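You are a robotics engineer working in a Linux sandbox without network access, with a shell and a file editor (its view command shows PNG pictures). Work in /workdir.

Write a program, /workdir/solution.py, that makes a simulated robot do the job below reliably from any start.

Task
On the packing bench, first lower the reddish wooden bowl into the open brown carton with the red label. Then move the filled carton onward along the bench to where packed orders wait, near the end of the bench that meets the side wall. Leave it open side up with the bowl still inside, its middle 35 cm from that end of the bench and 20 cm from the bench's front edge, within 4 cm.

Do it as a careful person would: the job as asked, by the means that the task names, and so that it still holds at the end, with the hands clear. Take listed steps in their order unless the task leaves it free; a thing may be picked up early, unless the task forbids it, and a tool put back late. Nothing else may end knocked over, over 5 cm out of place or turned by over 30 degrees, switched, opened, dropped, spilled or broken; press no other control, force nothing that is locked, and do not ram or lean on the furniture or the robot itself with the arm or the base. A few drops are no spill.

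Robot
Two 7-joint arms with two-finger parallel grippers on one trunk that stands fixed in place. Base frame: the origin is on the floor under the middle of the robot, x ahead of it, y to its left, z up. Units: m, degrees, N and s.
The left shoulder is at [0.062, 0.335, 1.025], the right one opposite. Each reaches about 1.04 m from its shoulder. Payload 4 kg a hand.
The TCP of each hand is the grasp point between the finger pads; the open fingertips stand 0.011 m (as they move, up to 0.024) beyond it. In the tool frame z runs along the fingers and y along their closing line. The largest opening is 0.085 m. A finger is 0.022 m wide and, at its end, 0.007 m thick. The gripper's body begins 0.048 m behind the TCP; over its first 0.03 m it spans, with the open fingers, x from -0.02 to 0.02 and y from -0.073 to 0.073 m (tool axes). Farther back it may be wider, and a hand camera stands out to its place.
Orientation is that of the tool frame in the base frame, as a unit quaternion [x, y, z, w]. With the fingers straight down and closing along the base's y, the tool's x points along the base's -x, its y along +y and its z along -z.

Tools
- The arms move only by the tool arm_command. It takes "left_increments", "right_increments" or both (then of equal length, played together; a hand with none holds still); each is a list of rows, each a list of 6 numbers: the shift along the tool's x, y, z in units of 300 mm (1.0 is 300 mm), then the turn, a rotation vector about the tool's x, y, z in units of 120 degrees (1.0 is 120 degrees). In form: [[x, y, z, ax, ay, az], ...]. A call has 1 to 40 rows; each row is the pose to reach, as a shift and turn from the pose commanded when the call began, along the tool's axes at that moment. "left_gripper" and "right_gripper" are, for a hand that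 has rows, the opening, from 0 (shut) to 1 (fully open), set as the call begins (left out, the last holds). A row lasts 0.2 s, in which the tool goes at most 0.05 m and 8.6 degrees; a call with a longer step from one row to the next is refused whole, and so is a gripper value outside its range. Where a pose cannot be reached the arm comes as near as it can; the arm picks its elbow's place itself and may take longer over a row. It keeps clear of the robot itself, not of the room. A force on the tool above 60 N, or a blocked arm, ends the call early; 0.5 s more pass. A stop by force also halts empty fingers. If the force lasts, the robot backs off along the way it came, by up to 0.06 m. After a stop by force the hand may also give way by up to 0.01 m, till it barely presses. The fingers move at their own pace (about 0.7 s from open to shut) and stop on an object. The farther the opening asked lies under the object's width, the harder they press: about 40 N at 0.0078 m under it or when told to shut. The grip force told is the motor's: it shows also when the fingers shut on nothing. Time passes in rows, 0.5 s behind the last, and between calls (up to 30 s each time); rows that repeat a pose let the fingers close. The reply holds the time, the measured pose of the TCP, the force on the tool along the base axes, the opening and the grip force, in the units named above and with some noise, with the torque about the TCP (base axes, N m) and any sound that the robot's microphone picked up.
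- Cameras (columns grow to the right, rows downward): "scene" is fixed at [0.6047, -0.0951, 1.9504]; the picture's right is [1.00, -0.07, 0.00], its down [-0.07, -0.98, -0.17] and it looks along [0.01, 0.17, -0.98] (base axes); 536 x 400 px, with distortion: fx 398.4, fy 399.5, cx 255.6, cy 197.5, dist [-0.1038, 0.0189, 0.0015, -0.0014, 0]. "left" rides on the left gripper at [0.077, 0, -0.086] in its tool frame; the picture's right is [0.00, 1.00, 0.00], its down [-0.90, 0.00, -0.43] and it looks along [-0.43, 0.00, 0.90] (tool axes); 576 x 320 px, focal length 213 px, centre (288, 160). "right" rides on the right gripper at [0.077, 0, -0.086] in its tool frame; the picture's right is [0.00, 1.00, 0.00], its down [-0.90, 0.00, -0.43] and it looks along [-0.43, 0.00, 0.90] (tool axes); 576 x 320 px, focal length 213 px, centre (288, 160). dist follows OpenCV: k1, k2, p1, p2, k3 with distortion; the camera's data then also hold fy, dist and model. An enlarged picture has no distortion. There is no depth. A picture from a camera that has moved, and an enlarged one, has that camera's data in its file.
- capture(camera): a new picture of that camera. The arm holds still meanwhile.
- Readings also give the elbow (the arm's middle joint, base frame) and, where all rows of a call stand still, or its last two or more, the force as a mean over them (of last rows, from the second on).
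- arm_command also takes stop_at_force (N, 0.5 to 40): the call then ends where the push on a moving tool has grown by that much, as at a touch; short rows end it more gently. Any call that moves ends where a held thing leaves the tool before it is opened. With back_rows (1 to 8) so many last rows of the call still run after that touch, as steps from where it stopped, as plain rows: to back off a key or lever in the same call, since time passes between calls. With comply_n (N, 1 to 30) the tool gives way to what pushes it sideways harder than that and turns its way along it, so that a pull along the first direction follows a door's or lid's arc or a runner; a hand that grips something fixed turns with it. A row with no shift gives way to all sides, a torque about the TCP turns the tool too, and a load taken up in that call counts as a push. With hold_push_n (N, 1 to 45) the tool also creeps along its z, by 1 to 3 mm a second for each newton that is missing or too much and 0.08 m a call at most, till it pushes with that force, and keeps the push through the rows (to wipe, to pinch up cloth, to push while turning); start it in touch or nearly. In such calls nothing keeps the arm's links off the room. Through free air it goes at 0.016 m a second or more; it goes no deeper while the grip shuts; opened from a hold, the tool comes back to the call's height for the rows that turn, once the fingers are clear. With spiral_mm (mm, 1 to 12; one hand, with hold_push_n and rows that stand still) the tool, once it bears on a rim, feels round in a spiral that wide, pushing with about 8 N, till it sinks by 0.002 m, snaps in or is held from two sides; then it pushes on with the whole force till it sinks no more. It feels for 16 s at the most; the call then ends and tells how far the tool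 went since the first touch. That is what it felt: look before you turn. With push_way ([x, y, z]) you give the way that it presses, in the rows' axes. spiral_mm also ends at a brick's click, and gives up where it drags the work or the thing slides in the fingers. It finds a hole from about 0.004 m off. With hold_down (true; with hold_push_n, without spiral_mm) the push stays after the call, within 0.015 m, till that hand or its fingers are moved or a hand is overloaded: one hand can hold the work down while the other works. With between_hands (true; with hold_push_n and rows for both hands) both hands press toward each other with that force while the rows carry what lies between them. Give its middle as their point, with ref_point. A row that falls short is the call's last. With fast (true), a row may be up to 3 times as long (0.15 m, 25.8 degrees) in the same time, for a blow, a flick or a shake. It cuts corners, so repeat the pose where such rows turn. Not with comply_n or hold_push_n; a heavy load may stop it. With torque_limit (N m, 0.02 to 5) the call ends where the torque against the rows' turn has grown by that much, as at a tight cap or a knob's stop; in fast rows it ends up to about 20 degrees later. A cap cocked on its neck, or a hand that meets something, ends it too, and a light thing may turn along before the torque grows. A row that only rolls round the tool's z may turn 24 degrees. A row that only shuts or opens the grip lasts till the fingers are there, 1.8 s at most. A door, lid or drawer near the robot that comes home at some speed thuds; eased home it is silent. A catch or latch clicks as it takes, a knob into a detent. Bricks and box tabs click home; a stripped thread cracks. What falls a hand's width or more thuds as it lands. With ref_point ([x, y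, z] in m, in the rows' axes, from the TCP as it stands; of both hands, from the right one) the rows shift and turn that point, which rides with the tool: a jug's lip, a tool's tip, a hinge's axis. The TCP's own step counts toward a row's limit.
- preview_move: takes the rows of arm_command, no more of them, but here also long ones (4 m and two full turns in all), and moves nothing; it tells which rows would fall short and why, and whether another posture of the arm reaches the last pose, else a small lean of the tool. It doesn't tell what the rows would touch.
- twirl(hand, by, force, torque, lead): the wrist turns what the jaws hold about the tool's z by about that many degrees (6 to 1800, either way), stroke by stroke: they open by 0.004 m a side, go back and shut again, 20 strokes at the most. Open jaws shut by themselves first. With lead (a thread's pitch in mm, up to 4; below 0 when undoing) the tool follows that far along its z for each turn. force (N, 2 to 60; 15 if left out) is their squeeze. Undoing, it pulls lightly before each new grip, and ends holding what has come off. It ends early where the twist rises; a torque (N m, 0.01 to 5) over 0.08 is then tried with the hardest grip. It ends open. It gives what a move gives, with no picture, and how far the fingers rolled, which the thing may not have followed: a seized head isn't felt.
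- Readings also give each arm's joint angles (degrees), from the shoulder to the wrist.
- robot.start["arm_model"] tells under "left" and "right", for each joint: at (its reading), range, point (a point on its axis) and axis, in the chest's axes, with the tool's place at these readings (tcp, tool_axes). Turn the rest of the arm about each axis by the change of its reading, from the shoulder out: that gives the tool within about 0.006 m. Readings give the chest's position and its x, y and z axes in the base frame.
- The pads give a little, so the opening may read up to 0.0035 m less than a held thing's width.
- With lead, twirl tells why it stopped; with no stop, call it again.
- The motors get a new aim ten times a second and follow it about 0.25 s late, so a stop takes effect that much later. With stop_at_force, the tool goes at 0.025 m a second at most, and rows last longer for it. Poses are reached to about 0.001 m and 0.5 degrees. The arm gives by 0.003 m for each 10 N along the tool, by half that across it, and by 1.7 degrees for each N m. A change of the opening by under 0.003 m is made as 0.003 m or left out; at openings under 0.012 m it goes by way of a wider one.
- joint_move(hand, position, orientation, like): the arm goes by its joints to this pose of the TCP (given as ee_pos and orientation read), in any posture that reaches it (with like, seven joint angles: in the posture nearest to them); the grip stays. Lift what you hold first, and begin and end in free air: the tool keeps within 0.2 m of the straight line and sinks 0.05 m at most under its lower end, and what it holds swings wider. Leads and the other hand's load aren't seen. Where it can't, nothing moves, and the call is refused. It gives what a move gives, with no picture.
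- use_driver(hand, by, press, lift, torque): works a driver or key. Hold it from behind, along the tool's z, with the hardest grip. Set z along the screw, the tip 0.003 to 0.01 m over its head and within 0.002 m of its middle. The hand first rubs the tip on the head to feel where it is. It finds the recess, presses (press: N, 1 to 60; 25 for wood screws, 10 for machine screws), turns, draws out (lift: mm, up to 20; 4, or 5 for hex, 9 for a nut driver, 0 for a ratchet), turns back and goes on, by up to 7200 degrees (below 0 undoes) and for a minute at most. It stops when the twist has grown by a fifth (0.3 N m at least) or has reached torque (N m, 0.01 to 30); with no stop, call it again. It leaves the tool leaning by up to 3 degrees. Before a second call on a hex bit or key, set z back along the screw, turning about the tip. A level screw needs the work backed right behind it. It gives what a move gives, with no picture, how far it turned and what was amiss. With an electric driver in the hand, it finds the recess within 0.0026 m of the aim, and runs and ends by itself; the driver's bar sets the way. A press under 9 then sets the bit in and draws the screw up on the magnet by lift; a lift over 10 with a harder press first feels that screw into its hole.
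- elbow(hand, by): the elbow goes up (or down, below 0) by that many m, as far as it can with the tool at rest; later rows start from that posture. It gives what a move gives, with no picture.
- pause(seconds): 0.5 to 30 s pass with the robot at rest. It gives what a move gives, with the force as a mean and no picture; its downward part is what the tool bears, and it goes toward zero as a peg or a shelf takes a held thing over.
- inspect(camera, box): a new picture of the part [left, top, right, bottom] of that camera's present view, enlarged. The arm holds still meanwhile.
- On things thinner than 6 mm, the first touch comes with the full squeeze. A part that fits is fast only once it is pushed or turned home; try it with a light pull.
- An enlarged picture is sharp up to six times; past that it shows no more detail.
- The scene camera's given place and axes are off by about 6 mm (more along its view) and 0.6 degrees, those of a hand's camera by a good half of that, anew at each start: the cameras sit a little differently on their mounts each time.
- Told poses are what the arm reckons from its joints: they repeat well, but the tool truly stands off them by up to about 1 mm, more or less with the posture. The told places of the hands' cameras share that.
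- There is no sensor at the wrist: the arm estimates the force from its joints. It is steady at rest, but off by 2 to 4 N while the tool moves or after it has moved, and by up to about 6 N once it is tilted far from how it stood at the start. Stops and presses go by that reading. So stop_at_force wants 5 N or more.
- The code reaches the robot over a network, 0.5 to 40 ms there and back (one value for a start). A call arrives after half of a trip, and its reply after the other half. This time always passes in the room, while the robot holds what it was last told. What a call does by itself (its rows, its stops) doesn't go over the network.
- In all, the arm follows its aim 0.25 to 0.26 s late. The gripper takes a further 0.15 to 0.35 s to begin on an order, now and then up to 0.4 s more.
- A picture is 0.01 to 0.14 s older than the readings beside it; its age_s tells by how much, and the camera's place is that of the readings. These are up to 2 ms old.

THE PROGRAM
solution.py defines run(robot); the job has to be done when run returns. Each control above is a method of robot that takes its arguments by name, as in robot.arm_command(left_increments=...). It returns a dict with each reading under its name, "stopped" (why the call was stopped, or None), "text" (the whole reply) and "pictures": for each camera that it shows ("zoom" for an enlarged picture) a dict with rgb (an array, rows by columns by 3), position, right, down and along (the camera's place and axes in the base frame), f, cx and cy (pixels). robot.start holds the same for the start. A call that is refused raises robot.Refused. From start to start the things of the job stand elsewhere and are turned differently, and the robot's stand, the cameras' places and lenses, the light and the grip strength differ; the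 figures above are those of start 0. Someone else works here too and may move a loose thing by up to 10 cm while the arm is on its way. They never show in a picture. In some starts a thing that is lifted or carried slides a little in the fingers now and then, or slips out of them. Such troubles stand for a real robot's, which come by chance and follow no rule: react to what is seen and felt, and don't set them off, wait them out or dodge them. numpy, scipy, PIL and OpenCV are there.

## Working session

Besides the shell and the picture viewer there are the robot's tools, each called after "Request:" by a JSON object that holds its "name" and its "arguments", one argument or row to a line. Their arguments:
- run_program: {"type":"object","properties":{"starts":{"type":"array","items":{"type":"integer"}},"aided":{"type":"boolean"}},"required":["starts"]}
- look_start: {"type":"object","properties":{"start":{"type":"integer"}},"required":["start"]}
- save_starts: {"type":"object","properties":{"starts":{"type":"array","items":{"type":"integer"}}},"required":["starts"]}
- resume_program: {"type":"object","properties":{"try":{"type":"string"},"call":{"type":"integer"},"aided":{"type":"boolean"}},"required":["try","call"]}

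Start 0 reads:
time_s: 0.0
left_ee_pos: [0.3338, 0.1754, 1.1814]
left_orientation: [-0.001, 1.0, 0.0, 0.001]
left_contact_force: [0.0, 0.0, 0.0]
left_moment: [0.0, 0.0, 0.0]
left_gripper_width: 0.0853
left_finger_force: 0.1
left_joint angles: [19.1, 0.7, -10.4, 81.0, 0.2, 98.2, 150.5]
left_elbow: [0.0658, 0.3338, 1.4459]
right_ee_pos: [0.358, -0.1135, 1.181]
right_orientation: [-0.002, 1.0, 0.0, 0.001]
right_contact_force: [0.0, 0.0, 0.0]
right_moment: [0.0, 0.0, 0.0]
right_gripper_width: 0.0853
right_finger_force: 0.0
right_joint angles: [35.4, 7.9, -0.5, 73.2, 0.1, 98.9, 144.3]
right_elbow: [0.1102, -0.3008, 1.4421]
chest position: [-0.0001, 0.0, 1.0247]
chest axes: [[1.0, 0.0, 0.0], [0.0, 1.0, 0.0], [0.0, 0.0, 1.0]]
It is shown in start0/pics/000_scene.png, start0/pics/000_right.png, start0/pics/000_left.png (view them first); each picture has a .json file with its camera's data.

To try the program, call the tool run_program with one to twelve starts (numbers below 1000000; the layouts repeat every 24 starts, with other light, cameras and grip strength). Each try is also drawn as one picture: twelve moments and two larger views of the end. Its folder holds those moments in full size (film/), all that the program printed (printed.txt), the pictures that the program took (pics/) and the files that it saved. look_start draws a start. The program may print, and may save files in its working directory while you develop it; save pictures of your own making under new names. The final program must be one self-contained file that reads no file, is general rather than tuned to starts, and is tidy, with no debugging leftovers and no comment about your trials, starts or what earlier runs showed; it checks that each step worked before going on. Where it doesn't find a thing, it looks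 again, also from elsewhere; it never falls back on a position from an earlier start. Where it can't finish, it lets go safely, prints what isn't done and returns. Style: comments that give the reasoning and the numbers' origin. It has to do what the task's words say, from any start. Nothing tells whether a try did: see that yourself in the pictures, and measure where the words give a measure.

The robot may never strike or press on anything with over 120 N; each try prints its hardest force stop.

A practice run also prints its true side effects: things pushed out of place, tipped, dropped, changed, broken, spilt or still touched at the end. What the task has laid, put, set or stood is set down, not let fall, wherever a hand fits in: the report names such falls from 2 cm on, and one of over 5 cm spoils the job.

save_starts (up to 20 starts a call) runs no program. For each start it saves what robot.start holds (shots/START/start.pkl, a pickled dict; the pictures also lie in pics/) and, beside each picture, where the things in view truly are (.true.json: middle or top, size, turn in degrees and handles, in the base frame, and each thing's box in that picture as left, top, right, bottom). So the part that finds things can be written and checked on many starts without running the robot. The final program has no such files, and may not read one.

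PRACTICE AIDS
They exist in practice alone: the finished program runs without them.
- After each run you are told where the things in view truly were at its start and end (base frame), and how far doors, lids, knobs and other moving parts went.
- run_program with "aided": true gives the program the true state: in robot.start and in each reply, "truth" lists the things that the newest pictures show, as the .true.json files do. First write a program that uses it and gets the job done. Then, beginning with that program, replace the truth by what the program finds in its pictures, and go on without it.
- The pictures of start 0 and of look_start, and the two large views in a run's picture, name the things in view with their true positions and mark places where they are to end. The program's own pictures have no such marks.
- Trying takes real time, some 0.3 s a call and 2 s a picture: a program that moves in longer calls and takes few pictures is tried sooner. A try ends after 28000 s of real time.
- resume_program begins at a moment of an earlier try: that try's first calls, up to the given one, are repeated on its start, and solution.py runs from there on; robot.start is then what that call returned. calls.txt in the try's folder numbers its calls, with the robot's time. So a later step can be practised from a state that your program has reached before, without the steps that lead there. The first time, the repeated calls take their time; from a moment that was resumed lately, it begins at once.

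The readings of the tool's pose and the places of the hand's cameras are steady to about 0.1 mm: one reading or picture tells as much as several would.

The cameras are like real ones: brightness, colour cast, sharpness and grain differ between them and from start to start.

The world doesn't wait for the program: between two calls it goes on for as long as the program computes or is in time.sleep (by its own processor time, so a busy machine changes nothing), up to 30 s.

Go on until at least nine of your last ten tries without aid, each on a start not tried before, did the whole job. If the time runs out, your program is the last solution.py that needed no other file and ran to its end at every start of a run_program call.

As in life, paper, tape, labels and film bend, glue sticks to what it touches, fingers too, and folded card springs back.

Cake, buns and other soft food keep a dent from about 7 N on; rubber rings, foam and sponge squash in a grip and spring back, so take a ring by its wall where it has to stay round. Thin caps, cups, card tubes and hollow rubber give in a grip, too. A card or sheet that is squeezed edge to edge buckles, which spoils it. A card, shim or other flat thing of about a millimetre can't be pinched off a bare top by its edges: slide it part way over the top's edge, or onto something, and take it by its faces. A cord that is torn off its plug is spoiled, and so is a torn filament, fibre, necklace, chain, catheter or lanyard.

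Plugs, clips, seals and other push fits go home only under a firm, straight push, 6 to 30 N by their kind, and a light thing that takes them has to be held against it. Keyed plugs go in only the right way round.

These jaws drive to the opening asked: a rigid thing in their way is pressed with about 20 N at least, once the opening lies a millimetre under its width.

```bash
cd /workdir; ls -laR . | head -50; cat start0/pics/*.json; nproc; python3 -c "import cv2, scipy, numpy; print(cv2.__version__, scipy.__version__, numpy.__version__)"
```

```text
.:
total 16
drwxr-xr-x  4 agent agent 4096 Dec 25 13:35 .
drwxr-xr-x 22 root  root  4096 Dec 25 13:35 ..
drwxr-xr-x  2 agent agent 4096 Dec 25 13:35 pics
drwxr-xr-x  3 agent agent 4096 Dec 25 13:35 start0

./pics:
total 8
drwxr-xr-x 2 agent agent 4096 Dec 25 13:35 .
drwxr-xr-x 4 agent agent 4096 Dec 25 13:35 ..

./start0:
total 12
drwxr-xr-x 3 agent agent 4096 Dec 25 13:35 .
drwxr-xr-x 4 agent agent 4096 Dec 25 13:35 ..
drwxr-xr-x 2 agent agent 4096 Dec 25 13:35 pics

./start0/pics:
total 764
drwxr-xr-x 2 agent agent   4096 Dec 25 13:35 .
drwxr-xr-x 3 agent agent   4096 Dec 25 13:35 ..
-rw-r--r-- 1 agent agent    195 Jan  1  1970 000_left.json
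-rw-r--r-- 1 agent agent 245031 Jan  1  1970 000_left.png
-rw-r--r-- 1 agent agent    196 Jan  1  1970 000_right.json
-rw-r--r-- 1 agent agent 225391 Jan  1  1970 000_right.png
-rw-r--r-- 1 agent agent    276 Jan  1  1970 000_scene.json
-rw-r--r-- 1 agent agent 284786 Jan  1  1970 000_scene.png
{"position": [0.2566, 0.1756, 1.2671], "right": [-0.0022, 1.0, 0.0003], "down": [0.9022, 0.0019, 0.4313], "along": [0.4313, 0.0012, -0.9022], "f": 212.6, "cx": 288.0, "cy": 160.0, "age_s": 0.015}{"position": [0.2806, -0.1143, 1.2676], "right": [-0.0038, 1.0, 0.0002], "down": [0.9022, 0.0033, 0.4313], "along": [0.4313, 0.0018, -0.9022], "f": 212.6, "cx": 288.0, "cy": 160.0, "age_s": 0.033}{"position": [0.6047, -0.0951, 1.9504], "right": [0.9973, -0.074, 0.0], "down": [-0.0729, -0.982, -0.1743], "along": [0.0129, 0.1738, -0.9847], "f": 398.4, "cx": 255.6, "cy": 197.5, "fy": 399.5, "dist": [-0.1038, 0.0189, 0.0015, -0.0014, 0], "model": "radial", "age_s": 0.045}2
4.12.0 1.16.1 2.3.5
```

View /workdir/start0/pics/000_scene.png

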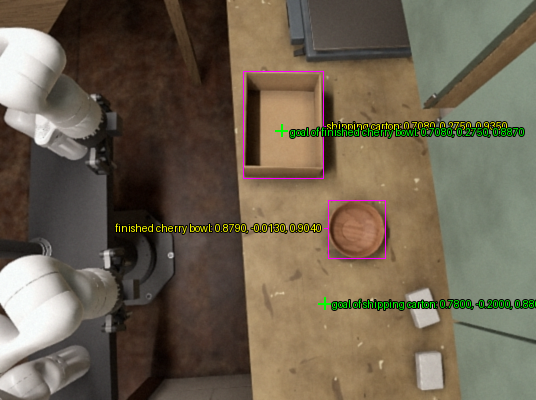

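View /workdir/start0/pics/000_right.png

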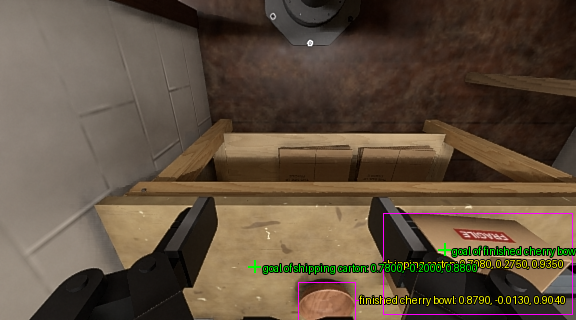

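View /workdir/start0/pics/000_left.png

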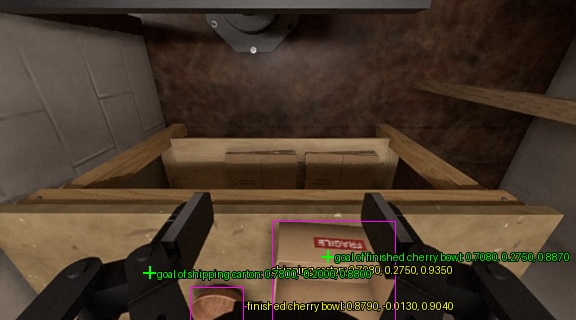

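Request:
{"name": "save_starts", "arguments": {
  "starts": [0,1,2,3,4,5,6,7,8,9,10,11,12,13,14,15,16,17,18,19]
}}

```text
shots/0: start.pkl, pics/000_scene.true.json, pics/000_right.true.json, pics/000_left.true.json
shots/1: start.pkl, pics/000_scene.true.json, pics/000_right.true.json, pics/000_left.true.json
shots/2: start.pkl, pics/000_scene.true.json, pics/000_right.true.json, pics/000_left.true.json
shots/3: start.pkl, pics/000_scene.true.json, pics/000_right.true.json, pics/000_left.true.json
shots/4: start.pkl, pics/000_scene.true.json, pics/000_right.true.json, pics/000_left.true.json
shots/5: start.pkl, pics/000_scene.true.json, pics/000_right.true.json, pics/000_left.true.json
shots/6: start.pkl, pics/000_scene.true.json, pics/000_right.true.json, pics/000_left.true.json
shots/7: start.pkl, pics/000_scene.true.json, pics/000_right.true.json, pics/000_left.true.json
shots/8: start.pkl, pics/000_scene.true.json, pics/000_right.true.json, pics/000_left.true.json
shots/9: start.pkl, pics/000_scene.true.json, pics/000_right.true.json, pics/000_left.true.json
shots/10: start.pkl, pics/000_scene.true.json, pics/000_right.true.json, pics/000_left.true.json
shots/11: start.pkl, pics/000_scene.true.json, pics/000_right.true.json, pics/000_left.true.json
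shots/12: start.pkl, pics/000_scene.true.json, pics/000_right.true.json, pics/000_left.true.json
shots/13: start.pkl, pics/000_scene.true.json, pics/000_right.true.json, pics/000_left.true.json
shots/14: start.pkl, pics/000_scene.true.json, pics/000_right.true.json, pics/000_left.true.json
shots/15: start.pkl, pics/000_scene.true.json, pics/000_right.true.json, pics/000_left.true.json
shots/16: start.pkl, pics/000_scene.true.json, pics/000_right.true.json, pics/000_left.true.json
shots/17: start.pkl, pics/000_scene.true.json, pics/000_right.true.json, pics/000_left.true.json
shots/18: start.pkl, pics/000_scene.true.json, pics/000_right.true.json, pics/000_left.true.json
shots/19: start.pkl, pics/000_scene.true.json, pics/000_right.true.json, pics/000_left.true.json
```

Request:
{"name": "save_starts", "arguments": {
  "starts": [20,21,22,23,24,25,26,27,28,29,30,31,32,33,34,35,36,37,38,39]
}}

```text
shots/20: start.pkl, pics/000_scene.true.json, pics/000_right.true.json, pics/000_left.true.json
shots/21: start.pkl, pics/000_scene.true.json, pics/000_right.true.json, pics/000_left.true.json
shots/22: start.pkl, pics/000_scene.true.json, pics/000_right.true.json, pics/000_left.true.json
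shots/23: start.pkl, pics/000_scene.true.json, pics/000_right.true.json, pics/000_left.true.json
shots/24: start.pkl, pics/000_scene.true.json, pics/000_right.true.json, pics/000_left.true.json
shots/25: start.pkl, pics/000_scene.true.json, pics/000_right.true.json, pics/000_left.true.json
shots/26: start.pkl, pics/000_scene.true.json, pics/000_right.true.json, pics/000_left.true.json
shots/27: start.pkl, pics/000_scene.true.json, pics/000_right.true.json, pics/000_left.true.json
shots/28: start.pkl, pics/000_scene.true.json, pics/000_right.true.json, pics/000_left.true.json
shots/29: start.pkl, pics/000_scene.true.json, pics/000_right.true.json, pics/000_left.true.json
shots/30: start.pkl, pics/000_scene.true.json, pics/000_right.true.json, pics/000_left.true.json
shots/31: start.pkl, pics/000_scene.true.json, pics/000_right.true.json, pics/000_left.true.json
shots/32: start.pkl, pics/000_scene.true.json, pics/000_right.true.json, pics/000_left.true.json
shots/33: start.pkl, pics/000_scene.true.json, pics/000_right.true.json, pics/000_left.true.json
shots/34: start.pkl, pics/000_scene.true.json, pics/000_right.true.json, pics/000_left.true.json
shots/35: start.pkl, pics/000_scene.true.json, pics/000_right.true.json, pics/000_left.true.json
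shots/36: start.pkl, pics/000_scene.true.json, pics/000_right.true.json, pics/000_left.true.json
shots/37: start.pkl, pics/000_scene.true.json, pics/000_right.true.json, pics/000_left.true.json
shots/38: start.pkl, pics/000_scene.true.json, pics/000_right.true.json, pics/000_left.true.json
shots/39: start.pkl, pics/000_scene.true.json, pics/000_right.true.json, pics/000_left.true.json
```

```bash
cd /workdir; ls shots/0 shots/0/pics; cat shots/0/pics/*.true.json; echo; python3 -c "
import pickle
s=pickle.load(open('shots/0/start.pkl','rb'))
for k,v in s.items():
    if k=='pictures':
        for c,p in v.items(): print(c,{a:(b if a!='rgb' else b.shape) for a,b in p.items()})
    else: print(k,repr(v))
"
```

```text
shots/0:
pics
start.pkl

shots/0/pics:
000_left.json
000_left.png
000_left.true.json
000_right.json
000_right.png
000_right.true.json
000_scene.json
000_scene.png
000_scene.true.json
{"time_s": 0.0, "things": [{"name": "finished cherry bowl", "centre": [0.879, -0.013, 0.904], "size": [0.15, 0.146, 0.047], "yaw": 164.0, "tilt": 0, "foot_top_z": [0.88, 0.927], "box": [190, 287, 243, 320]}, {"name": "shipping carton", "centre": [0.708, 0.275, 0.935], "size": [0.26, 0.2, 0.11], "yaw": -95.0, "tilt": 0, "foot_top_z": [0.88, 0.99], "box": [272, 221, 395, 320]}, {"name": "packing bench", "top": [0.88, 0.13, 0.88], "size": [1.32, 0.56], "yaw": -90.0}]}{"time_s": 0.0, "things": [{"name": "finished cherry bowl", "centre": [0.879, -0.013, 0.904], "size": [0.15, 0.146, 0.047], "yaw": 164.0, "tilt": 0, "foot_top_z": [0.88, 0.927], "box": [298, 282, 355, 320]}, {"name": "shipping carton", "centre": [0.708, 0.275, 0.935], "size": [0.26, 0.2, 0.11], "yaw": -95.0, "tilt": 0, "foot_top_z": [0.88, 0.99], "box": [383, 213, 572, 314]}, {"name": "packing bench", "top": [0.88, 0.13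, 0.88], "size": [1.32, 0.56], "yaw": -90.0}]}{"time_s": 0.0, "things": [{"name": "finished cherry bowl", "centre": [0.879, -0.013, 0.904], "size": [0.15, 0.146, 0.047], "yaw": 164.0, "tilt": 0, "foot_top_z": [0.88, 0.927], "box": [328, 200, 385, 258]}, {"name": "shipping carton", "centre": [0.708, 0.275, 0.935], "size": [0.26, 0.2, 0.11], "yaw": -95.0, "tilt": 0, "foot_top_z": [0.88, 0.99], "box": [243, 71, 323, 178]}, {"name": "packing bench", "top": [0.88, 0.13, 0.88], "size": [1.32, 0.56], "yaw": -90.0}]}
stopped None
text 'time_s: 0.0\nleft_ee_pos: [0.3338, 0.1754, 1.1814]\nleft_orientation: [-0.001, 1.0, 0.0, 0.001]\nleft_contact_force: [0.0, 0.0, 0.0]\nleft_moment: [0.0, 0.0, 0.0]\nleft_gripper_width: 0.0853\nleft_finger_force: 0.1\nleft_joint angles: [19.1, 0.7, -10.4, 81.0, 0.2, 98.2, 150.5]\nleft_elbow: [0.0658, 0.3338, 1.4459]\nright_ee_pos: [0.358, -0.1135, 1.181]\nright_orientation: [-0.002, 1.0, 0.0, 0.001]\nright_contact_force: [0.0, 0.0, 0.0]\nright_moment: [0.0, 0.0, 0.0]\nright_gripper_width: 0.0853\nright_finger_force: 0.0\nright_joint angles: [35.4, 7.9, -0.5, 73.2, 0.1, 98.9, 144.3]\nright_elbow: [0.1102, -0.3008, 1.4421]\nchest position: [-0.0001, 0.0, 1.0247]\nchest axes: [[1.0, 0.0, 0.0], [0.0, 1.0, 0.0], [0.0, 0.0, 1.0]]'
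time_s 0.0
left_ee_pos [0.3338, 0.1754, 1.1814]
left_orientation [-0.001, 1.0, 0.0, 0.001]
left_contact_force [0.0, 0.0, 0.0]
left_moment [0.0, 0.0, 0.0]
left_gripper_width 0.0853
left_finger_force 0.1
left_joint angles [19.1, 0.7, -10.4, 81.0, 0.2, 98.2, 150.5]
left_elbow [0.0658, 0.3338, 1.4459]
right_ee_pos [0.358, -0.1135, 1.181]
right_orientation [-0.002, 1.0, 0.0, 0.001]
right_contact_force [0.0, 0.0, 0.0]
right_moment [0.0, 0.0, 0.0]
right_gripper_width 0.0853
right_finger_force 0.0
right_joint angles [35.4, 7.9, -0.5, 73.2, 0.1, 98.9, 144.3]
right_elbow [0.1102, -0.3008, 1.4421]
chest position [-0.0001, 0.0, 1.0247]
chest axes [[1.0, 0.0, 0.0], [0.0, 1.0, 0.0], [0.0, 0.0, 1.0]]
scene {'position': array([ 0.6047, -0.0951,  1.9504]), 'right': array([ 0.9973, -0.074 ,  0.    ]), 'down': array([-0.0729, -0.982 , -0.1743]), 'along': array([ 0.0129,  0.1738, -0.9847]), 'f': 398.4, 'cx': 255.6, 'cy': 197.5, 'fy': 399.5, 'dist': array([-0.1038,  0.0189,  0.0015, -0.0014,  0.    ]), 'model': 'radial', 'age_s': 0.045, 'rgb': (400, 536, 3)}
right {'position': array([ 0.2806, -0.1143,  1.2676]), 'right': array([-3.8e-03,  1.0e+00,  2.0e-04]), 'down': array([0.9022, 0.0033, 0.4313]), 'along': array([ 0.4313,  0.0018, -0.9022]), 'f': 212.6, 'cx': 288.0, 'cy': 160.0, 'age_s': 0.033, 'rgb': (320, 576, 3)}
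left {'position': array([0.2566, 0.1756, 1.2671]), 'right': array([-2.2e-03,  1.0e+00,  3.0e-04]), 'down': array([0.9022, 0.0019, 0.4313]), 'along': array([ 0.4313,  0.0012, -0.9022]), 'f': 212.6, 'cx': 288.0, 'cy': 160.0, 'age_s': 0.015, 'rgb': (320, 576, 3)}
arm_model {'left': {'at': [19.09, 0.73, -10.36, 80.98, 0.16, 98.25, 150.49], 'range': [[-175.0, 175.0], [-126.0, 126.0], [-175.0, 175.0], [2.0, 145.0], [-175.0, 175.0], [-117.0, 117.0], [-175.0, 175.0]], 'point': [[0.06, 0.33, -0.1284], [0.0618, 0.3351, 0.0], [0.0664, 0.3402, 0.2104], [0.0658, 0.3338, 0.4207], [0.2423, 0.2269, 0.4508], [0.3335, 0.1752, 0.4661], [0.3336, 0.1751, 0.2987]], 'axis': [[0.0, 0.0, -1.0], [0.327, 0.945, 0.0], [0.0121, -0.0042, 0.9999], [0.4916, 0.8708, -0.0023], [0.8618, -0.4862, 0.1444], [0.4913, 0.871, 0.0005], [0.0011, 0.0, -1.0]], 'slides': [False, False, False, False, False, False, False], 'tcp': [0.3338, 0.1751, 0.1566], 'tool_axes': [[-1.0, -0.0015, -0.0011], [-0.0015, 1.0, 0.0], [0.0011, 0.0, -1.0]]}, 'right': {'at': [35.38, 7.87, -0.53, 73.2, 0.12, 98.88, 144.29], 'range': [[-175.0, 175.0], [-126.0, 126.0], [-175.0, 175.0], [2.0, 145.0], [-175.0, 175.0], [-117.0, 117.0], [-175.0, 175.0]], 'point': [[0.06, -0.33, -0.1284], [0.0631, -0.3344, 0.0], [0.0903, -0.3229, 0.2084], [0.11, -0.3011, 0.4168], [0.2731, -0.1752, 0.4492], [0.3578, -0.1137, 0.4656], [0.3579, -0.1136, 0.2982]], 'axis': [[0.0, 0.0, 1.0], [-0.579, 0.8153, 0.0], [-0.1116, -0.0793, -0.9906], [-0.5865, 0.81, 0.0013], [-0.8003, -0.5792, -0.1552], [-0.5862, 0.8102, -0.0008], [-0.0012, 0.0002, 1.0]], 'slides': [False, False, False, False, False, False, False], 'tcp': [0.358, -0.1136, 0.1561], 'tool_axes': [[-1.0, -0.0031, -0.0012], [-0.0031, 1.0, -0.0002], [0.0012, -0.0002, -1.0]]}}
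```

```bash
cd /workdir; mkdir -p dev; cat > dev/sheet.py <<'E'
import pickle,sys,cv2,numpy as np
def sheet(ims,cols,name):
    h=max(i.shape[0] for i in ims);w=max(i.shape[1] for i in ims)
    rows=(len(ims)+cols-1)//cols
    o=np.zeros((rows*h,cols*w,3),np.uint8)
    for k,i in enumerate(ims):
        o[k//cols*h:k//cols*h+i.shape[0],k%cols*w:k%cols*w+i.shape[1]]=i
    cv2.imwrite(name,o[:,:,::-1])
if __name__=='__main__':
  for a in range(0,24,12):
    ims=[]
    for n in range(a,a+12):
        s=pickle.load(open(f'shots/{n}/start.pkl','rb'))
        im=s['pictures']['scene']['rgb'].copy()
        cv2.putText(im,str(n),(5,25),0,0.9,(255,255,0),2)
        ims.append(im)
    sheet(ims,4,f'dev/scene_{a}.png')
E
python3 dev/sheet.py
```

```text
(no output)
```

View /workdir/dev/scene_0.png

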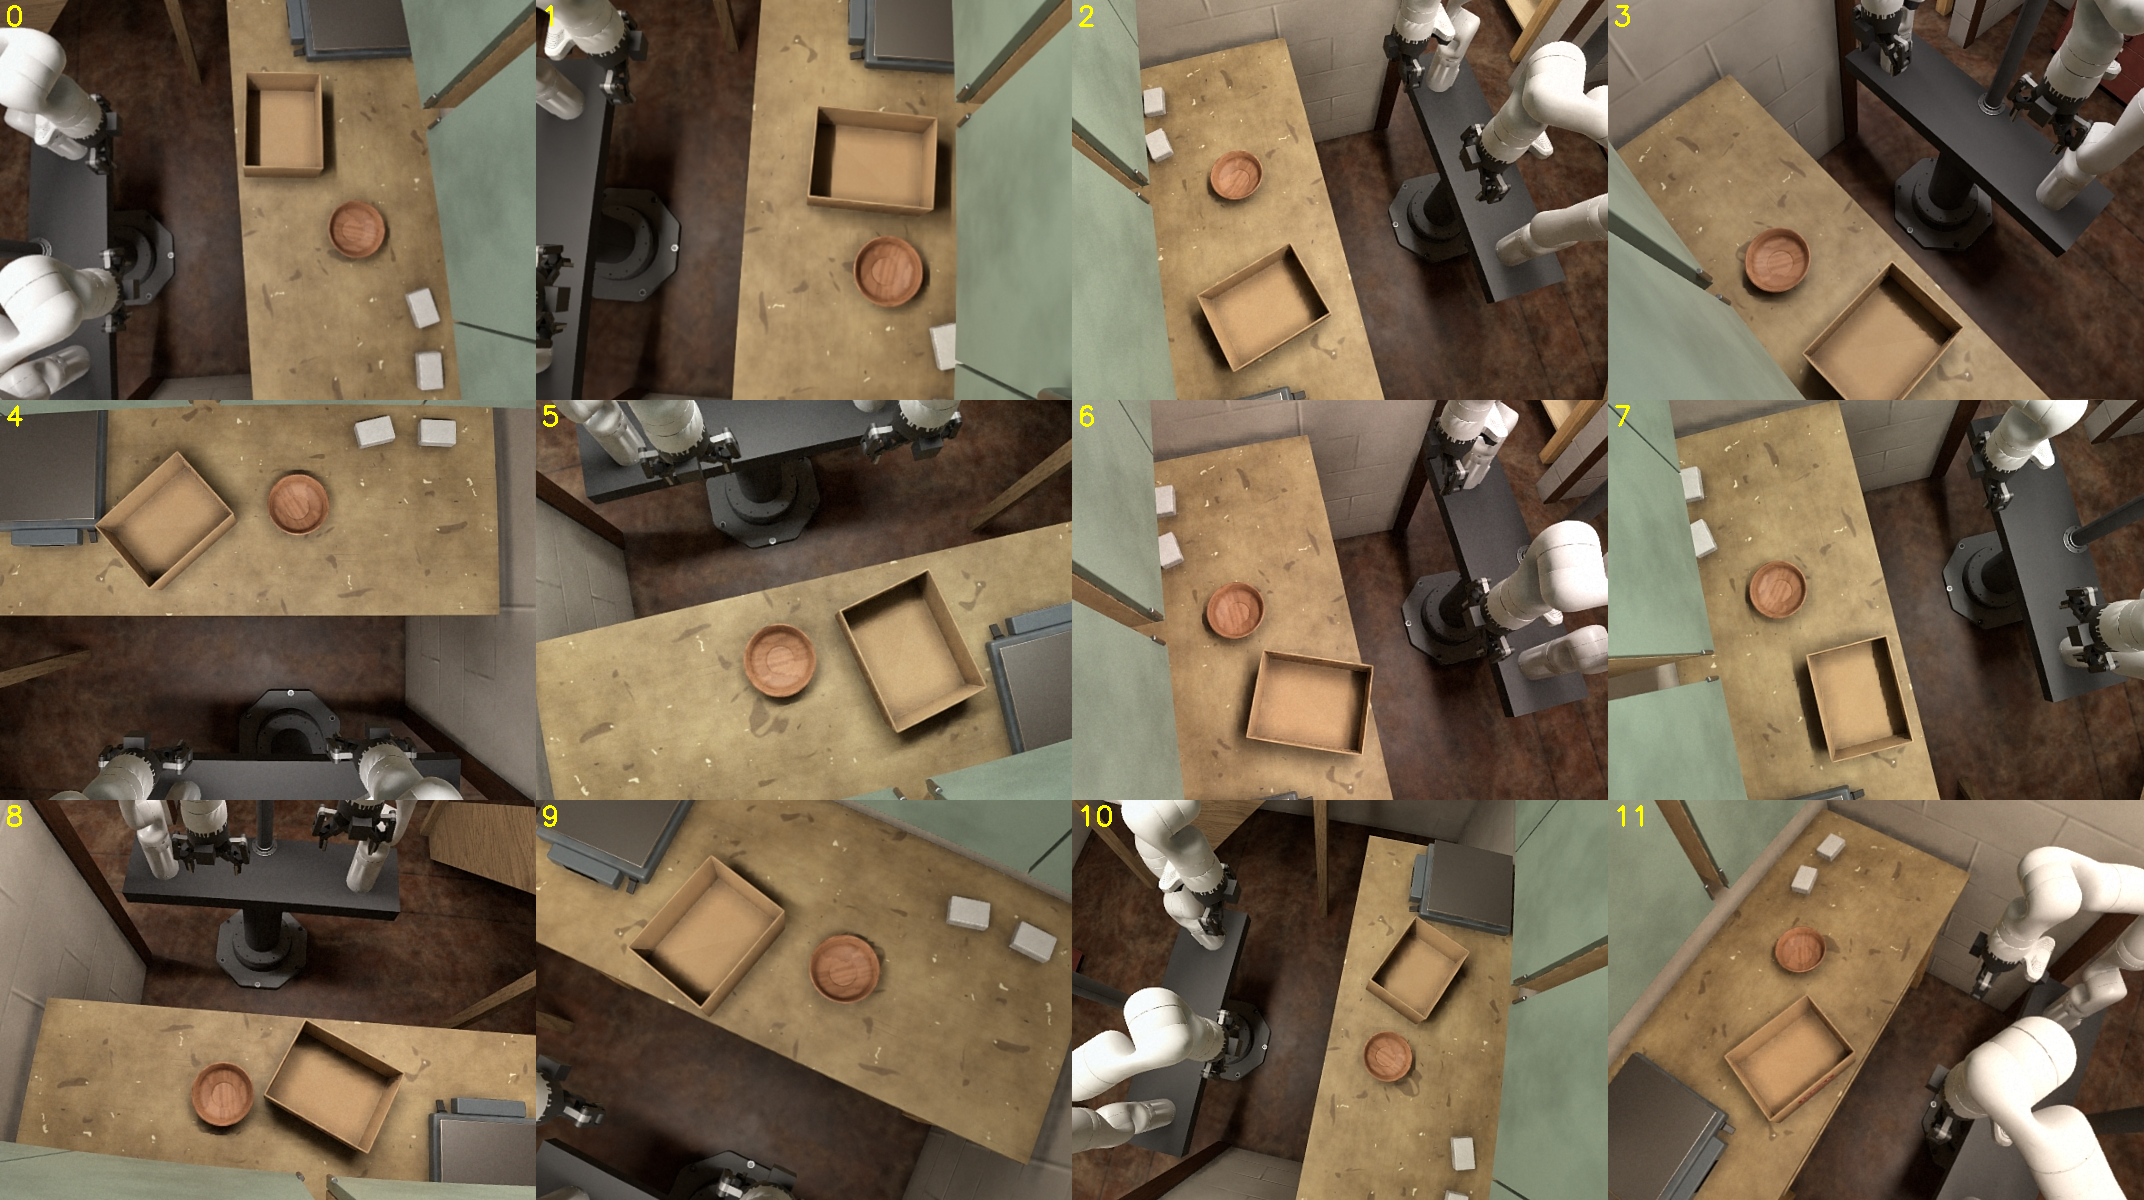

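View /workdir/dev/scene_12.png

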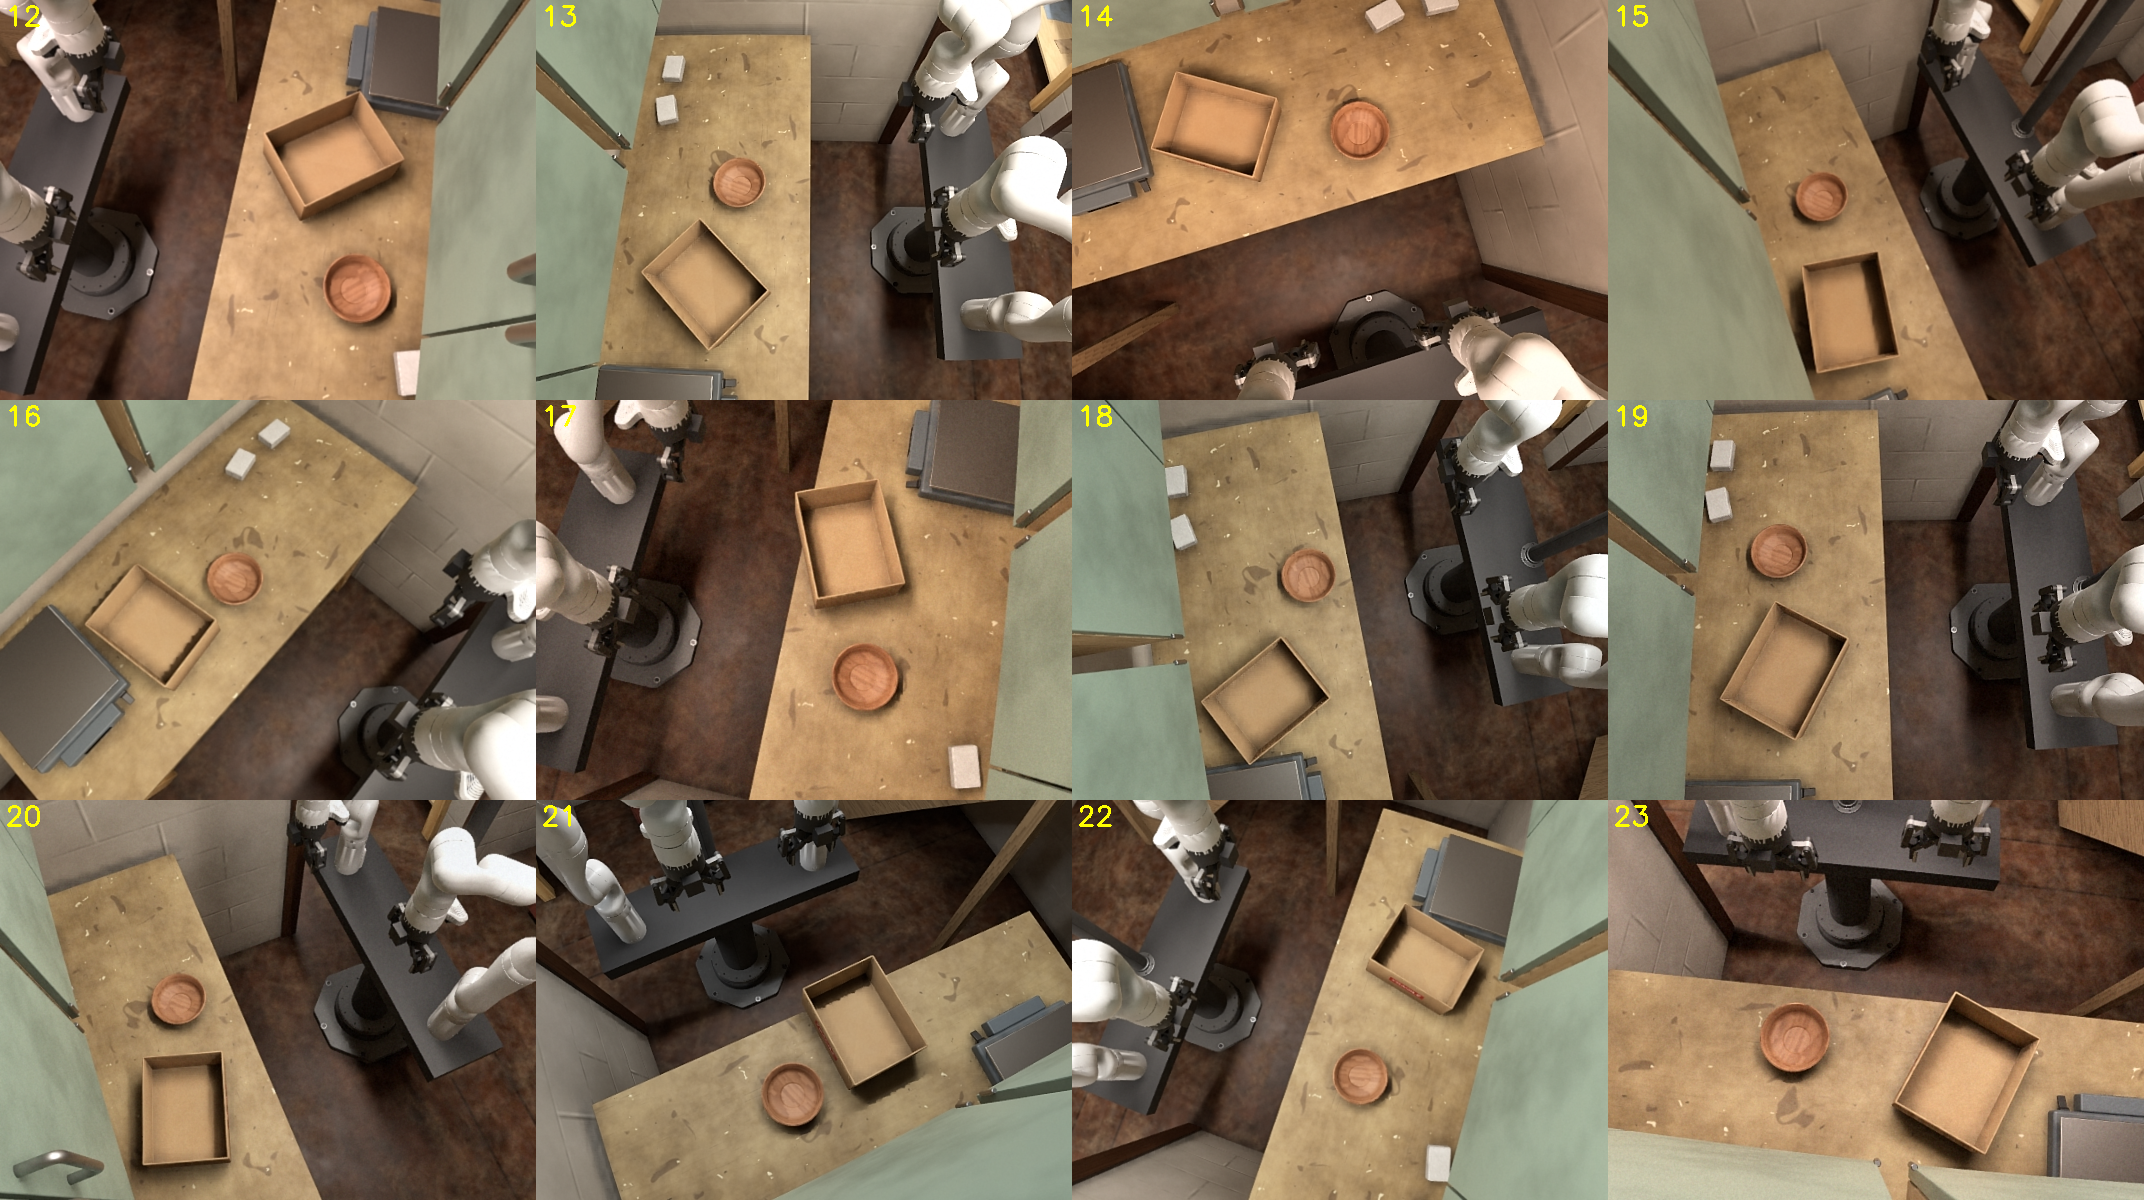

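```bash
cd /workdir; python3 -c "
import pickle,json
for n in range(40):
    s=pickle.load(open(f'shots/{n}/start.pkl','rb'))
    T={}
    for c in ['scene','left','right']:
        for t in json.load(open(f'shots/{n}/pics/000_{c}.true.json'))['things']: T[t['name']]=t
    o=f'{n} '
    for k,t in T.items():
        o+=f\"|{k.split()[-1]} {t.get('centre',t.get('top'))} {t['size']} {t['yaw']} \"
    print(o)
"; python3 -c "
import pickle,json
for n in range(0,40,3):
    s=pickle.load(open(f'/workdir/shots/{n}/start.pkl','rb'))
    p=s['pictures']['scene']
    print(n,s['left_ee_pos'],s['right_ee_pos'],s['chest position'],p['position'],p['along'],p['f'],p['rgb'].shape,s['pictures']['left']['f'],s['pictures']['left']['rgb'].shape)
"
```

```text
0 |bowl [0.879, -0.013, 0.904] [0.15, 0.146, 0.047] 164.0 |carton [0.708, 0.275, 0.935] [0.26, 0.2, 0.11] -95.0 |bench [0.88, 0.13, 0.88] [1.32, 0.56] -90.0 
1 |bowl [0.899, -0.076, 0.904] [0.15, 0.146, 0.047] -102.0 |carton [0.852, 0.156, 0.935] [0.26, 0.2, 0.11] 177.0 |bench [0.88, 0.13, 0.88] [1.32, 0.56] -90.0 
2 |bowl [0.82, -0.06, 0.904] [0.15, 0.146, 0.047] 47.0 |carton [0.809, 0.315, 0.935] [0.26, 0.2, 0.11] 16.0 |bench [0.88, 0.13, 0.88] [1.32, 0.56] -90.0 
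3 |bowl [0.767, 0.003, 0.904] [0.15, 0.146, 0.047] 152.0 |carton [0.717, 0.297, 0.935] [0.26, 0.2, 0.11] -176.0 |bench [0.83, 0.13, 0.88] [1.32, 0.56] -90.0 
4 |bowl [0.849, 0.016, 0.904] [0.15, 0.146, 0.047] 31.0 |carton [0.803, 0.329, 0.935] [0.26, 0.2, 0.11] 131.0 |bench [0.88, 0.18, 0.88] [1.32, 0.56] -90.0 
5 |bowl [0.686, -0.052, 0.904] [0.15, 0.146, 0.047] 91.0 |carton [0.724, 0.208, 0.935] [0.26, 0.2, 0.11] -168.0 |bench [0.83, 0.08, 0.88] [1.32, 0.56] -90.0 
6 |bowl [0.871, 0.038, 0.904] [0.15, 0.146, 0.047] -84.0 |carton [0.724, 0.304, 0.935] [0.26, 0.2, 0.11] 160.0 |bench [0.88, 0.18, 0.88] [1.32, 0.56] -90.0 
7 |bowl [0.857, -0.037, 0.904] [0.15, 0.146, 0.047] -127.0 |carton [0.717, 0.274, 0.935] [0.26, 0.2, 0.11] 90.0 |bench [0.88, 0.13, 0.88] [1.32, 0.56] -90.0 
8 |bowl [0.793, -0.038, 0.904] [0.15, 0.146, 0.047] 9.0 |carton [0.756, 0.218, 0.935] [0.26, 0.2, 0.11] 65.0 |bench [0.88, 0.13, 0.88] [1.32, 0.56] -90.0 
9 |bowl [0.796, -0.025, 0.904] [0.15, 0.146, 0.047] 129.0 |carton [0.738, 0.261, 0.935] [0.26, 0.2, 0.11] 165.0 |bench [0.88, 0.13, 0.88] [1.32, 0.56] -90.0 
10 |bowl [0.764, 0.007, 0.904] [0.15, 0.146, 0.047] 155.0 |carton [0.81, 0.285, 0.935] [0.26, 0.2, 0.11] 65.0 |bench [0.88, 0.13, 0.88] [1.32, 0.56] -90.0 
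11 |bowl [0.845, -0.05, 0.904] [0.15, 0.146, 0.047] 125.0 |carton [0.679, 0.23, 0.935] [0.26, 0.2, 0.11] -110.0 |bench [0.83, 0.08, 0.88] [1.32, 0.56] -90.0 
12 |bowl [0.896, -0.075, 0.904] [0.15, 0.146, 0.047] -141.0 |carton [0.794, 0.221, 0.935] [0.26, 0.2, 0.11] -143.0 |bench [0.88, 0.13, 0.88] [1.32, 0.56] -90.0 
13 |bowl [0.785, -0.028, 0.904] [0.15, 0.146, 0.047] -20.0 |carton [0.846, 0.257, 0.935] [0.26, 0.2, 0.11] 136.0 |bench [0.88, 0.08, 0.88] [1.32, 0.56] -90.0 
14 |bowl [0.801, -0.067, 0.904] [0.15, 0.146, 0.047] 160.0 |carton [0.907, 0.271, 0.935] [0.26, 0.2, 0.11] -123.0 |bench [0.93, 0.13, 0.88] [1.32, 0.56] -90.0 
15 |bowl [0.739, 0.043, 0.904] [0.15, 0.146, 0.047] -46.0 |carton [0.778, 0.369, 0.935] [0.26, 0.2, 0.11] -101.0 |bench [0.83, 0.18, 0.88] [1.32, 0.56] -90.0 
16 |bowl [0.789, 0.115, 0.904] [0.15, 0.146, 0.047] -164.0 |carton [0.847, 0.352, 0.935] [0.26, 0.2, 0.11] 6.0 |bench [0.88, 0.18, 0.88] [1.32, 0.56] -90.0 
17 |bowl [0.83, -0.078, 0.904] [0.15, 0.146, 0.047] -19.0 |carton [0.735, 0.216, 0.935] [0.26, 0.2, 0.11] 112.0 |bench [0.93, 0.13, 0.88] [1.32, 0.56] -90.0 
18 |bowl [0.698, -0.032, 0.904] [0.15, 0.146, 0.047] 99.0 |carton [0.859, 0.271, 0.935] [0.26, 0.2, 0.11] 29.0 |bench [0.88, 0.13, 0.88] [1.32, 0.56] -90.0 
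19 |bowl [0.859, -0.077, 0.904] [0.15, 0.146, 0.047] -23.0 |carton [0.826, 0.236, 0.935] [0.26, 0.2, 0.11] 62.0 |bench [0.88, 0.13, 0.88] [1.32, 0.56] -90.0 
20 |bowl [0.779, 0.015, 0.904] [0.15, 0.146, 0.047] 134.0 |carton [0.858, 0.313, 0.935] [0.26, 0.2, 0.11] -108.0 
21 |bowl [0.766, -0.073, 0.904] [0.15, 0.146, 0.047] 20.0 |carton [0.681, 0.154, 0.935] [0.26, 0.2, 0.11] 2.0 |bench [0.88, 0.13, 0.88] [1.32, 0.56] -90.0 
22 |bowl [0.764, -0.123, 0.904] [0.15, 0.146, 0.047] 12.0 |carton [0.838, 0.245, 0.935] [0.26, 0.2, 0.11] -14.0 |bench [0.88, 0.08, 0.88] [1.32, 0.56] -90.0 
23 |bowl [0.702, -0.023, 0.904] [0.15, 0.146, 0.047] 165.0 |carton [0.744, 0.342, 0.935] [0.26, 0.2, 0.11] -24.0 |bench [0.88, 0.18, 0.88] [1.32, 0.56] -90.0 
24 |bowl [0.879, -0.013, 0.904] [0.15, 0.146, 0.047] 164.0 |carton [0.708, 0.275, 0.935] [0.26, 0.2, 0.11] -95.0 |bench [0.88, 0.13, 0.88] [1.32, 0.56] -90.0 
25 |bowl [0.899, -0.076, 0.904] [0.15, 0.146, 0.047] -102.0 |carton [0.852, 0.156, 0.935] [0.26, 0.2, 0.11] 177.0 |bench [0.88, 0.13, 0.88] [1.32, 0.56] -90.0 
26 |bowl [0.82, -0.06, 0.904] [0.15, 0.146, 0.047] 47.0 |carton [0.809, 0.315, 0.935] [0.26, 0.2, 0.11] 16.0 |bench [0.88, 0.13, 0.88] [1.32, 0.56] -90.0 
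27 |bowl [0.767, 0.003, 0.904] [0.15, 0.146, 0.047] 152.0 |carton [0.717, 0.297, 0.935] [0.26, 0.2, 0.11] -176.0 |bench [0.83, 0.13, 0.88] [1.32, 0.56] -90.0 
28 |bowl [0.849, 0.016, 0.904] [0.15, 0.146, 0.047] 31.0 |carton [0.803, 0.329, 0.935] [0.26, 0.2, 0.11] 131.0 |bench [0.88, 0.18, 0.88] [1.32, 0.56] -90.0 
29 |bowl [0.686, -0.052, 0.904] [0.15, 0.146, 0.047] 91.0 |carton [0.724, 0.208, 0.935] [0.26, 0.2, 0.11] -168.0 |bench [0.83, 0.08, 0.88] [1.32, 0.56] -90.0 
30 |bowl [0.871, 0.038, 0.904] [0.15, 0.146, 0.047] -84.0 |carton [0.724, 0.304, 0.935] [0.26, 0.2, 0.11] 160.0 |bench [0.88, 0.18, 0.88] [1.32, 0.56] -90.0 
31 |bowl [0.857, -0.037, 0.904] [0.15, 0.146, 0.047] -127.0 |carton [0.717, 0.274, 0.935] [0.26, 0.2, 0.11] 90.0 |bench [0.88, 0.13, 0.88] [1.32, 0.56] -90.0 
32 |bowl [0.793, -0.038, 0.904] [0.15, 0.146, 0.047] 9.0 |carton [0.756, 0.218, 0.935] [0.26, 0.2, 0.11] 65.0 |bench [0.88, 0.13, 0.88] [1.32, 0.56] -90.0 
33 |bowl [0.796, -0.025, 0.904] [0.15, 0.146, 0.047] 129.0 |carton [0.738, 0.261, 0.935] [0.26, 0.2, 0.11] 165.0 |bench [0.88, 0.13, 0.88] [1.32, 0.56] -90.0 
34 |bowl [0.764, 0.007, 0.904] [0.15, 0.146, 0.047] 155.0 |carton [0.81, 0.285, 0.935] [0.26, 0.2, 0.11] 65.0 |bench [0.88, 0.13, 0.88] [1.32, 0.56] -90.0 
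35 |bowl [0.845, -0.05, 0.904] [0.15, 0.146, 0.047] 125.0 |carton [0.679, 0.23, 0.935] [0.26, 0.2, 0.11] -110.0 |bench [0.83, 0.08, 0.88] [1.32, 0.56] -90.0 
36 |bowl [0.896, -0.075, 0.904] [0.15, 0.146, 0.047] -141.0 |carton [0.794, 0.221, 0.935] [0.26, 0.2, 0.11] -143.0 |bench [0.88, 0.13, 0.88] [1.32, 0.56] -90.0 
37 |bowl [0.785, -0.028, 0.904] [0.15, 0.146, 0.047] -20.0 |carton [0.846, 0.257, 0.935] [0.26, 0.2, 0.11] 136.0 |bench [0.88, 0.08, 0.88] [1.32, 0.56] -90.0 
38 |bowl [0.801, -0.067, 0.904] [0.15, 0.146, 0.047] 160.0 |carton [0.907, 0.271, 0.935] [0.26, 0.2, 0.11] -123.0 |bench [0.93, 0.13, 0.88] [1.32, 0.56] -90.0 
39 |bowl [0.739, 0.043, 0.904] [0.15, 0.146, 0.047] -46.0 |carton [0.778, 0.369, 0.935] [0.26, 0.2, 0.11] -101.0 |bench [0.83, 0.18, 0.88] [1.32, 0.56] -90.0 
0 [0.3338, 0.1754, 1.1814] [0.358, -0.1135, 1.181] [-0.0001, 0.0, 1.0247] [ 0.6047 -0.0951  1.9504] [ 0.0129  0.1738 -0.9847] 398.4 (400, 536, 3) 212.6 (320, 576, 3)
3 [0.296, 0.2326, 1.2236] [0.3619, -0.1024, 1.1809] [-0.0, 0.0001, 1.0248] [0.7989 0.3315 1.8692] [-0.2715 -0.2909 -0.9174] 430.0 (400, 536, 3) 212.6 (320, 576, 3)
6 [0.3881, 0.2466, 1.1809] [0.3674, -0.083, 1.2021] [0.0002, -0.0001, 1.0247] [0.7054 0.3532 1.9053] [-0.0582 -0.2881 -0.9558] 397.5 (400, 536, 3) 212.6 (320, 576, 3)
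9 [0.3698, 0.2735, 1.1813] [0.3708, -0.0608, 1.1805] [-0.0002, 0.0002, 1.0248] [ 0.523  -0.0252  1.9261] [ 0.1695  0.0776 -0.9825] 490.5 (400, 536, 3) 212.6 (320, 576, 3)
12 [0.3437, 0.153, 1.2015] [0.3468, -0.1451, 1.1811] [-0.0, 0.0, 1.0247] [ 0.7061 -0.275   1.9398] [-0.0645  0.331  -0.9414] 464.3 (400, 536, 3) 212.6 (320, 576, 3)
15 [0.3473, 0.3013, 1.1812] [0.3722, -0.0537, 1.1807] [-0.0001, 0.0, 1.0247] [0.753  0.4147 1.8961] [-0.1238 -0.3136 -0.9415] 358.2 (400, 536, 3) 212.6 (320, 576, 3)
18 [0.3365, 0.1677, 1.1811] [0.3588, -0.113, 1.181] [0.0, 0.0001, 1.0249] [0.6825 0.1643 1.9399] [-0.0201 -0.1075 -0.994 ] 374.4 (400, 536, 3) 212.6 (320, 576, 3)
21 [0.3367, 0.1669, 1.1806] [0.3632, -0.0983, 1.2151] [-0.0001, 0.0, 1.0246] [ 0.8341 -0.1105  1.8833] [-0.2821  0.1273 -0.9509] 396.7 (400, 536, 3) 212.6 (320, 576, 3)
24 [0.3309, 0.1783, 1.1813] [0.3594, -0.1109, 1.1813] [-0.0, 0.0001, 1.0247] [ 0.8422 -0.121   1.9244] [-0.2685  0.1906 -0.9442] 430.4 (400, 536, 3) 212.6 (320, 576, 3)
27 [0.3633, 0.2817, 1.1807] [0.3689, -0.0706, 1.213] [-0.0, -0.0001, 1.0249] [0.6217 0.3761 1.8576] [-0.0275 -0.3467 -0.9376] 377.7 (400, 536, 3) 212.6 (320, 576, 3)
30 [0.3124, 0.2095, 1.2105] [0.4568, -0.0513, 1.1813] [0.0001, -0.0, 1.0249] [0.7706 0.1061 1.9497] [-0.1172 -0.0046 -0.9931] 497.4 (400, 536, 3) 212.6 (320, 576, 3)
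33 [0.3152, 0.2054, 1.2474] [0.3628, -0.1003, 1.1811] [-0.0001, -0.0, 1.0249] [0.8051 0.2055 1.9258] [-0.2282 -0.1875 -0.9554] 442.8 (400, 536, 3) 212.6 (320, 576, 3)
36 [0.329, 0.1823, 1.1813] [0.3614, -0.104, 1.2018] [0.0001, -0.0, 1.0249] [ 0.7364 -0.2317  1.9604] [-0.0841  0.2691 -0.9594] 458.2 (400, 536, 3) 212.6 (320, 576, 3)
39 [0.3133, 0.2087, 1.2491] [0.3729, -0.0543, 1.1815] [0.0, -0.0001, 1.0248] [0.6351 0.2661 1.9358] [-0.0138 -0.1562 -0.9876] 349.8 (400, 536, 3) 212.6 (320, 576, 3)
```

```bash
cd /workdir; cat > dev/lib.py <<'E'
import numpy as np, cv2, pickle
from scipy.spatial.transform import Rotation as Rot
def pose(r,h): return np.array(r[h+'_ee_pos'],float), Rot.from_quat(r[h+'_orientation']).as_matrix()
def frame(z,x):
    z=np.array(z,float);z/=np.linalg.norm(z);x=np.array(x,float);x-=z*(x@z);x/=np.linalg.norm(x)
    return np.column_stack([x,np.cross(z,x),z])
class Bot:
    def __init__(s,robot): s.r=robot; s.last=robot.start; s.n=0
    def rows(s,h,p,R,step=0.04,turn=7):
        p0,R0=pose(s.last,h)
        d=R0.T@(np.array(p)-p0); w=Rot.from_matrix(R0.T@R).as_rotvec(degrees=True)
        n=max(1,int(np.ceil(max(np.linalg.norm(d)/step,np.linalg.norm(w)/turn))))
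        return [list(map(float,np.r_[d/0.3,w/120]*k/n)) for k in range(1,n+1)]
    def go(s,h,p,R,g=None,step=0.04,turn=7,**kw):
        while True:
            rows=s.rows(h,p,R,step,turn); a={h+'_increments':rows[:40]}
            if g is not None: a[h+'_gripper']=g
            s.last=s.r.arm_command(**a,**kw)
            if len(rows)<=40 or s.last['stopped']: break
        q,Q=pose(s.last,h)
        print('go',h,np.round(p,3),'err',np.round(q-p,4),round(np.degrees(Rot.from_matrix(Q.T@R).magnitude()),1),s.last['stopped'],s.last[h+'_joint angles'],'F',s.last[h+'_contact_force'],s.last[h+'_moment'],s.last[h+'_gripper_width'],s.last[h+'_finger_force'])
        return s.last
    def grip(s,h,g,n=5):
        s.last=s.r.arm_command(**{h+'_increments':[[0]*6]*n,h+'_gripper':g})
        print('grip',h,g,s.last['stopped'],'F',s.last[h+'_contact_force'],s.last[h+'_moment'],s.last[h+'_gripper_width'],s.last[h+'_finger_force'])
        return s.last
    def cap(s,c,name=None):
        r=s.r.capture(camera=c); 
        pickle.dump(r,open(f'cap_{name or s.n}.pkl','wb')); s.n+=1
        return r
E
cat dev/lib.py > solution.py; cat >> solution.py <<'E'
def run(robot):
    b=Bot(robot)
    print([m for m in dir(robot) if not m.startswith('_')])
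    # right hand looks at the bowl from low
    c,s=np.cos,np.sin
    t=np.radians(45)
    r=b.go('right',[0.62,-0.16,1.10],frame([s(t),0.2,-c(t)],[-1,0,0]))
    print(r['text']); print(list(r['pictures']))
    r=b.cap('right'); print(r['text'])
    t=np.radians(62)
    b.go('right',[0.72,-0.10,1.0],frame([s(t),0.4,-c(t)],[0,0,-1]))
    b.cap('right')
    r=robot.inspect(camera='right',box=[188,60,388,260]); print(r['text'])
    b.go('right',[0.55,-0.15,1.18],frame([0,0,-1],[-1,0,0]))
    # right camera looks at the left hand
    b.go('left',[0.55,0.15,1.15],frame([0,0,-1],[0,1,0]))
    t=np.radians(64.5)
    b.go('right',[0.55,-0.02,1.24],frame([0,s(t),-c(t)],[0,-1,0]))
    for g in [1,0.5,0.3,0.1]:
        b.grip('left',g); b.cap('right')
    b.go('left',[0.55,0.15,1.15],frame([0,0,-1],[-1,0,0]))
    b.cap('right')
    b.cap('scene')
E
```

```text
(no output)
```

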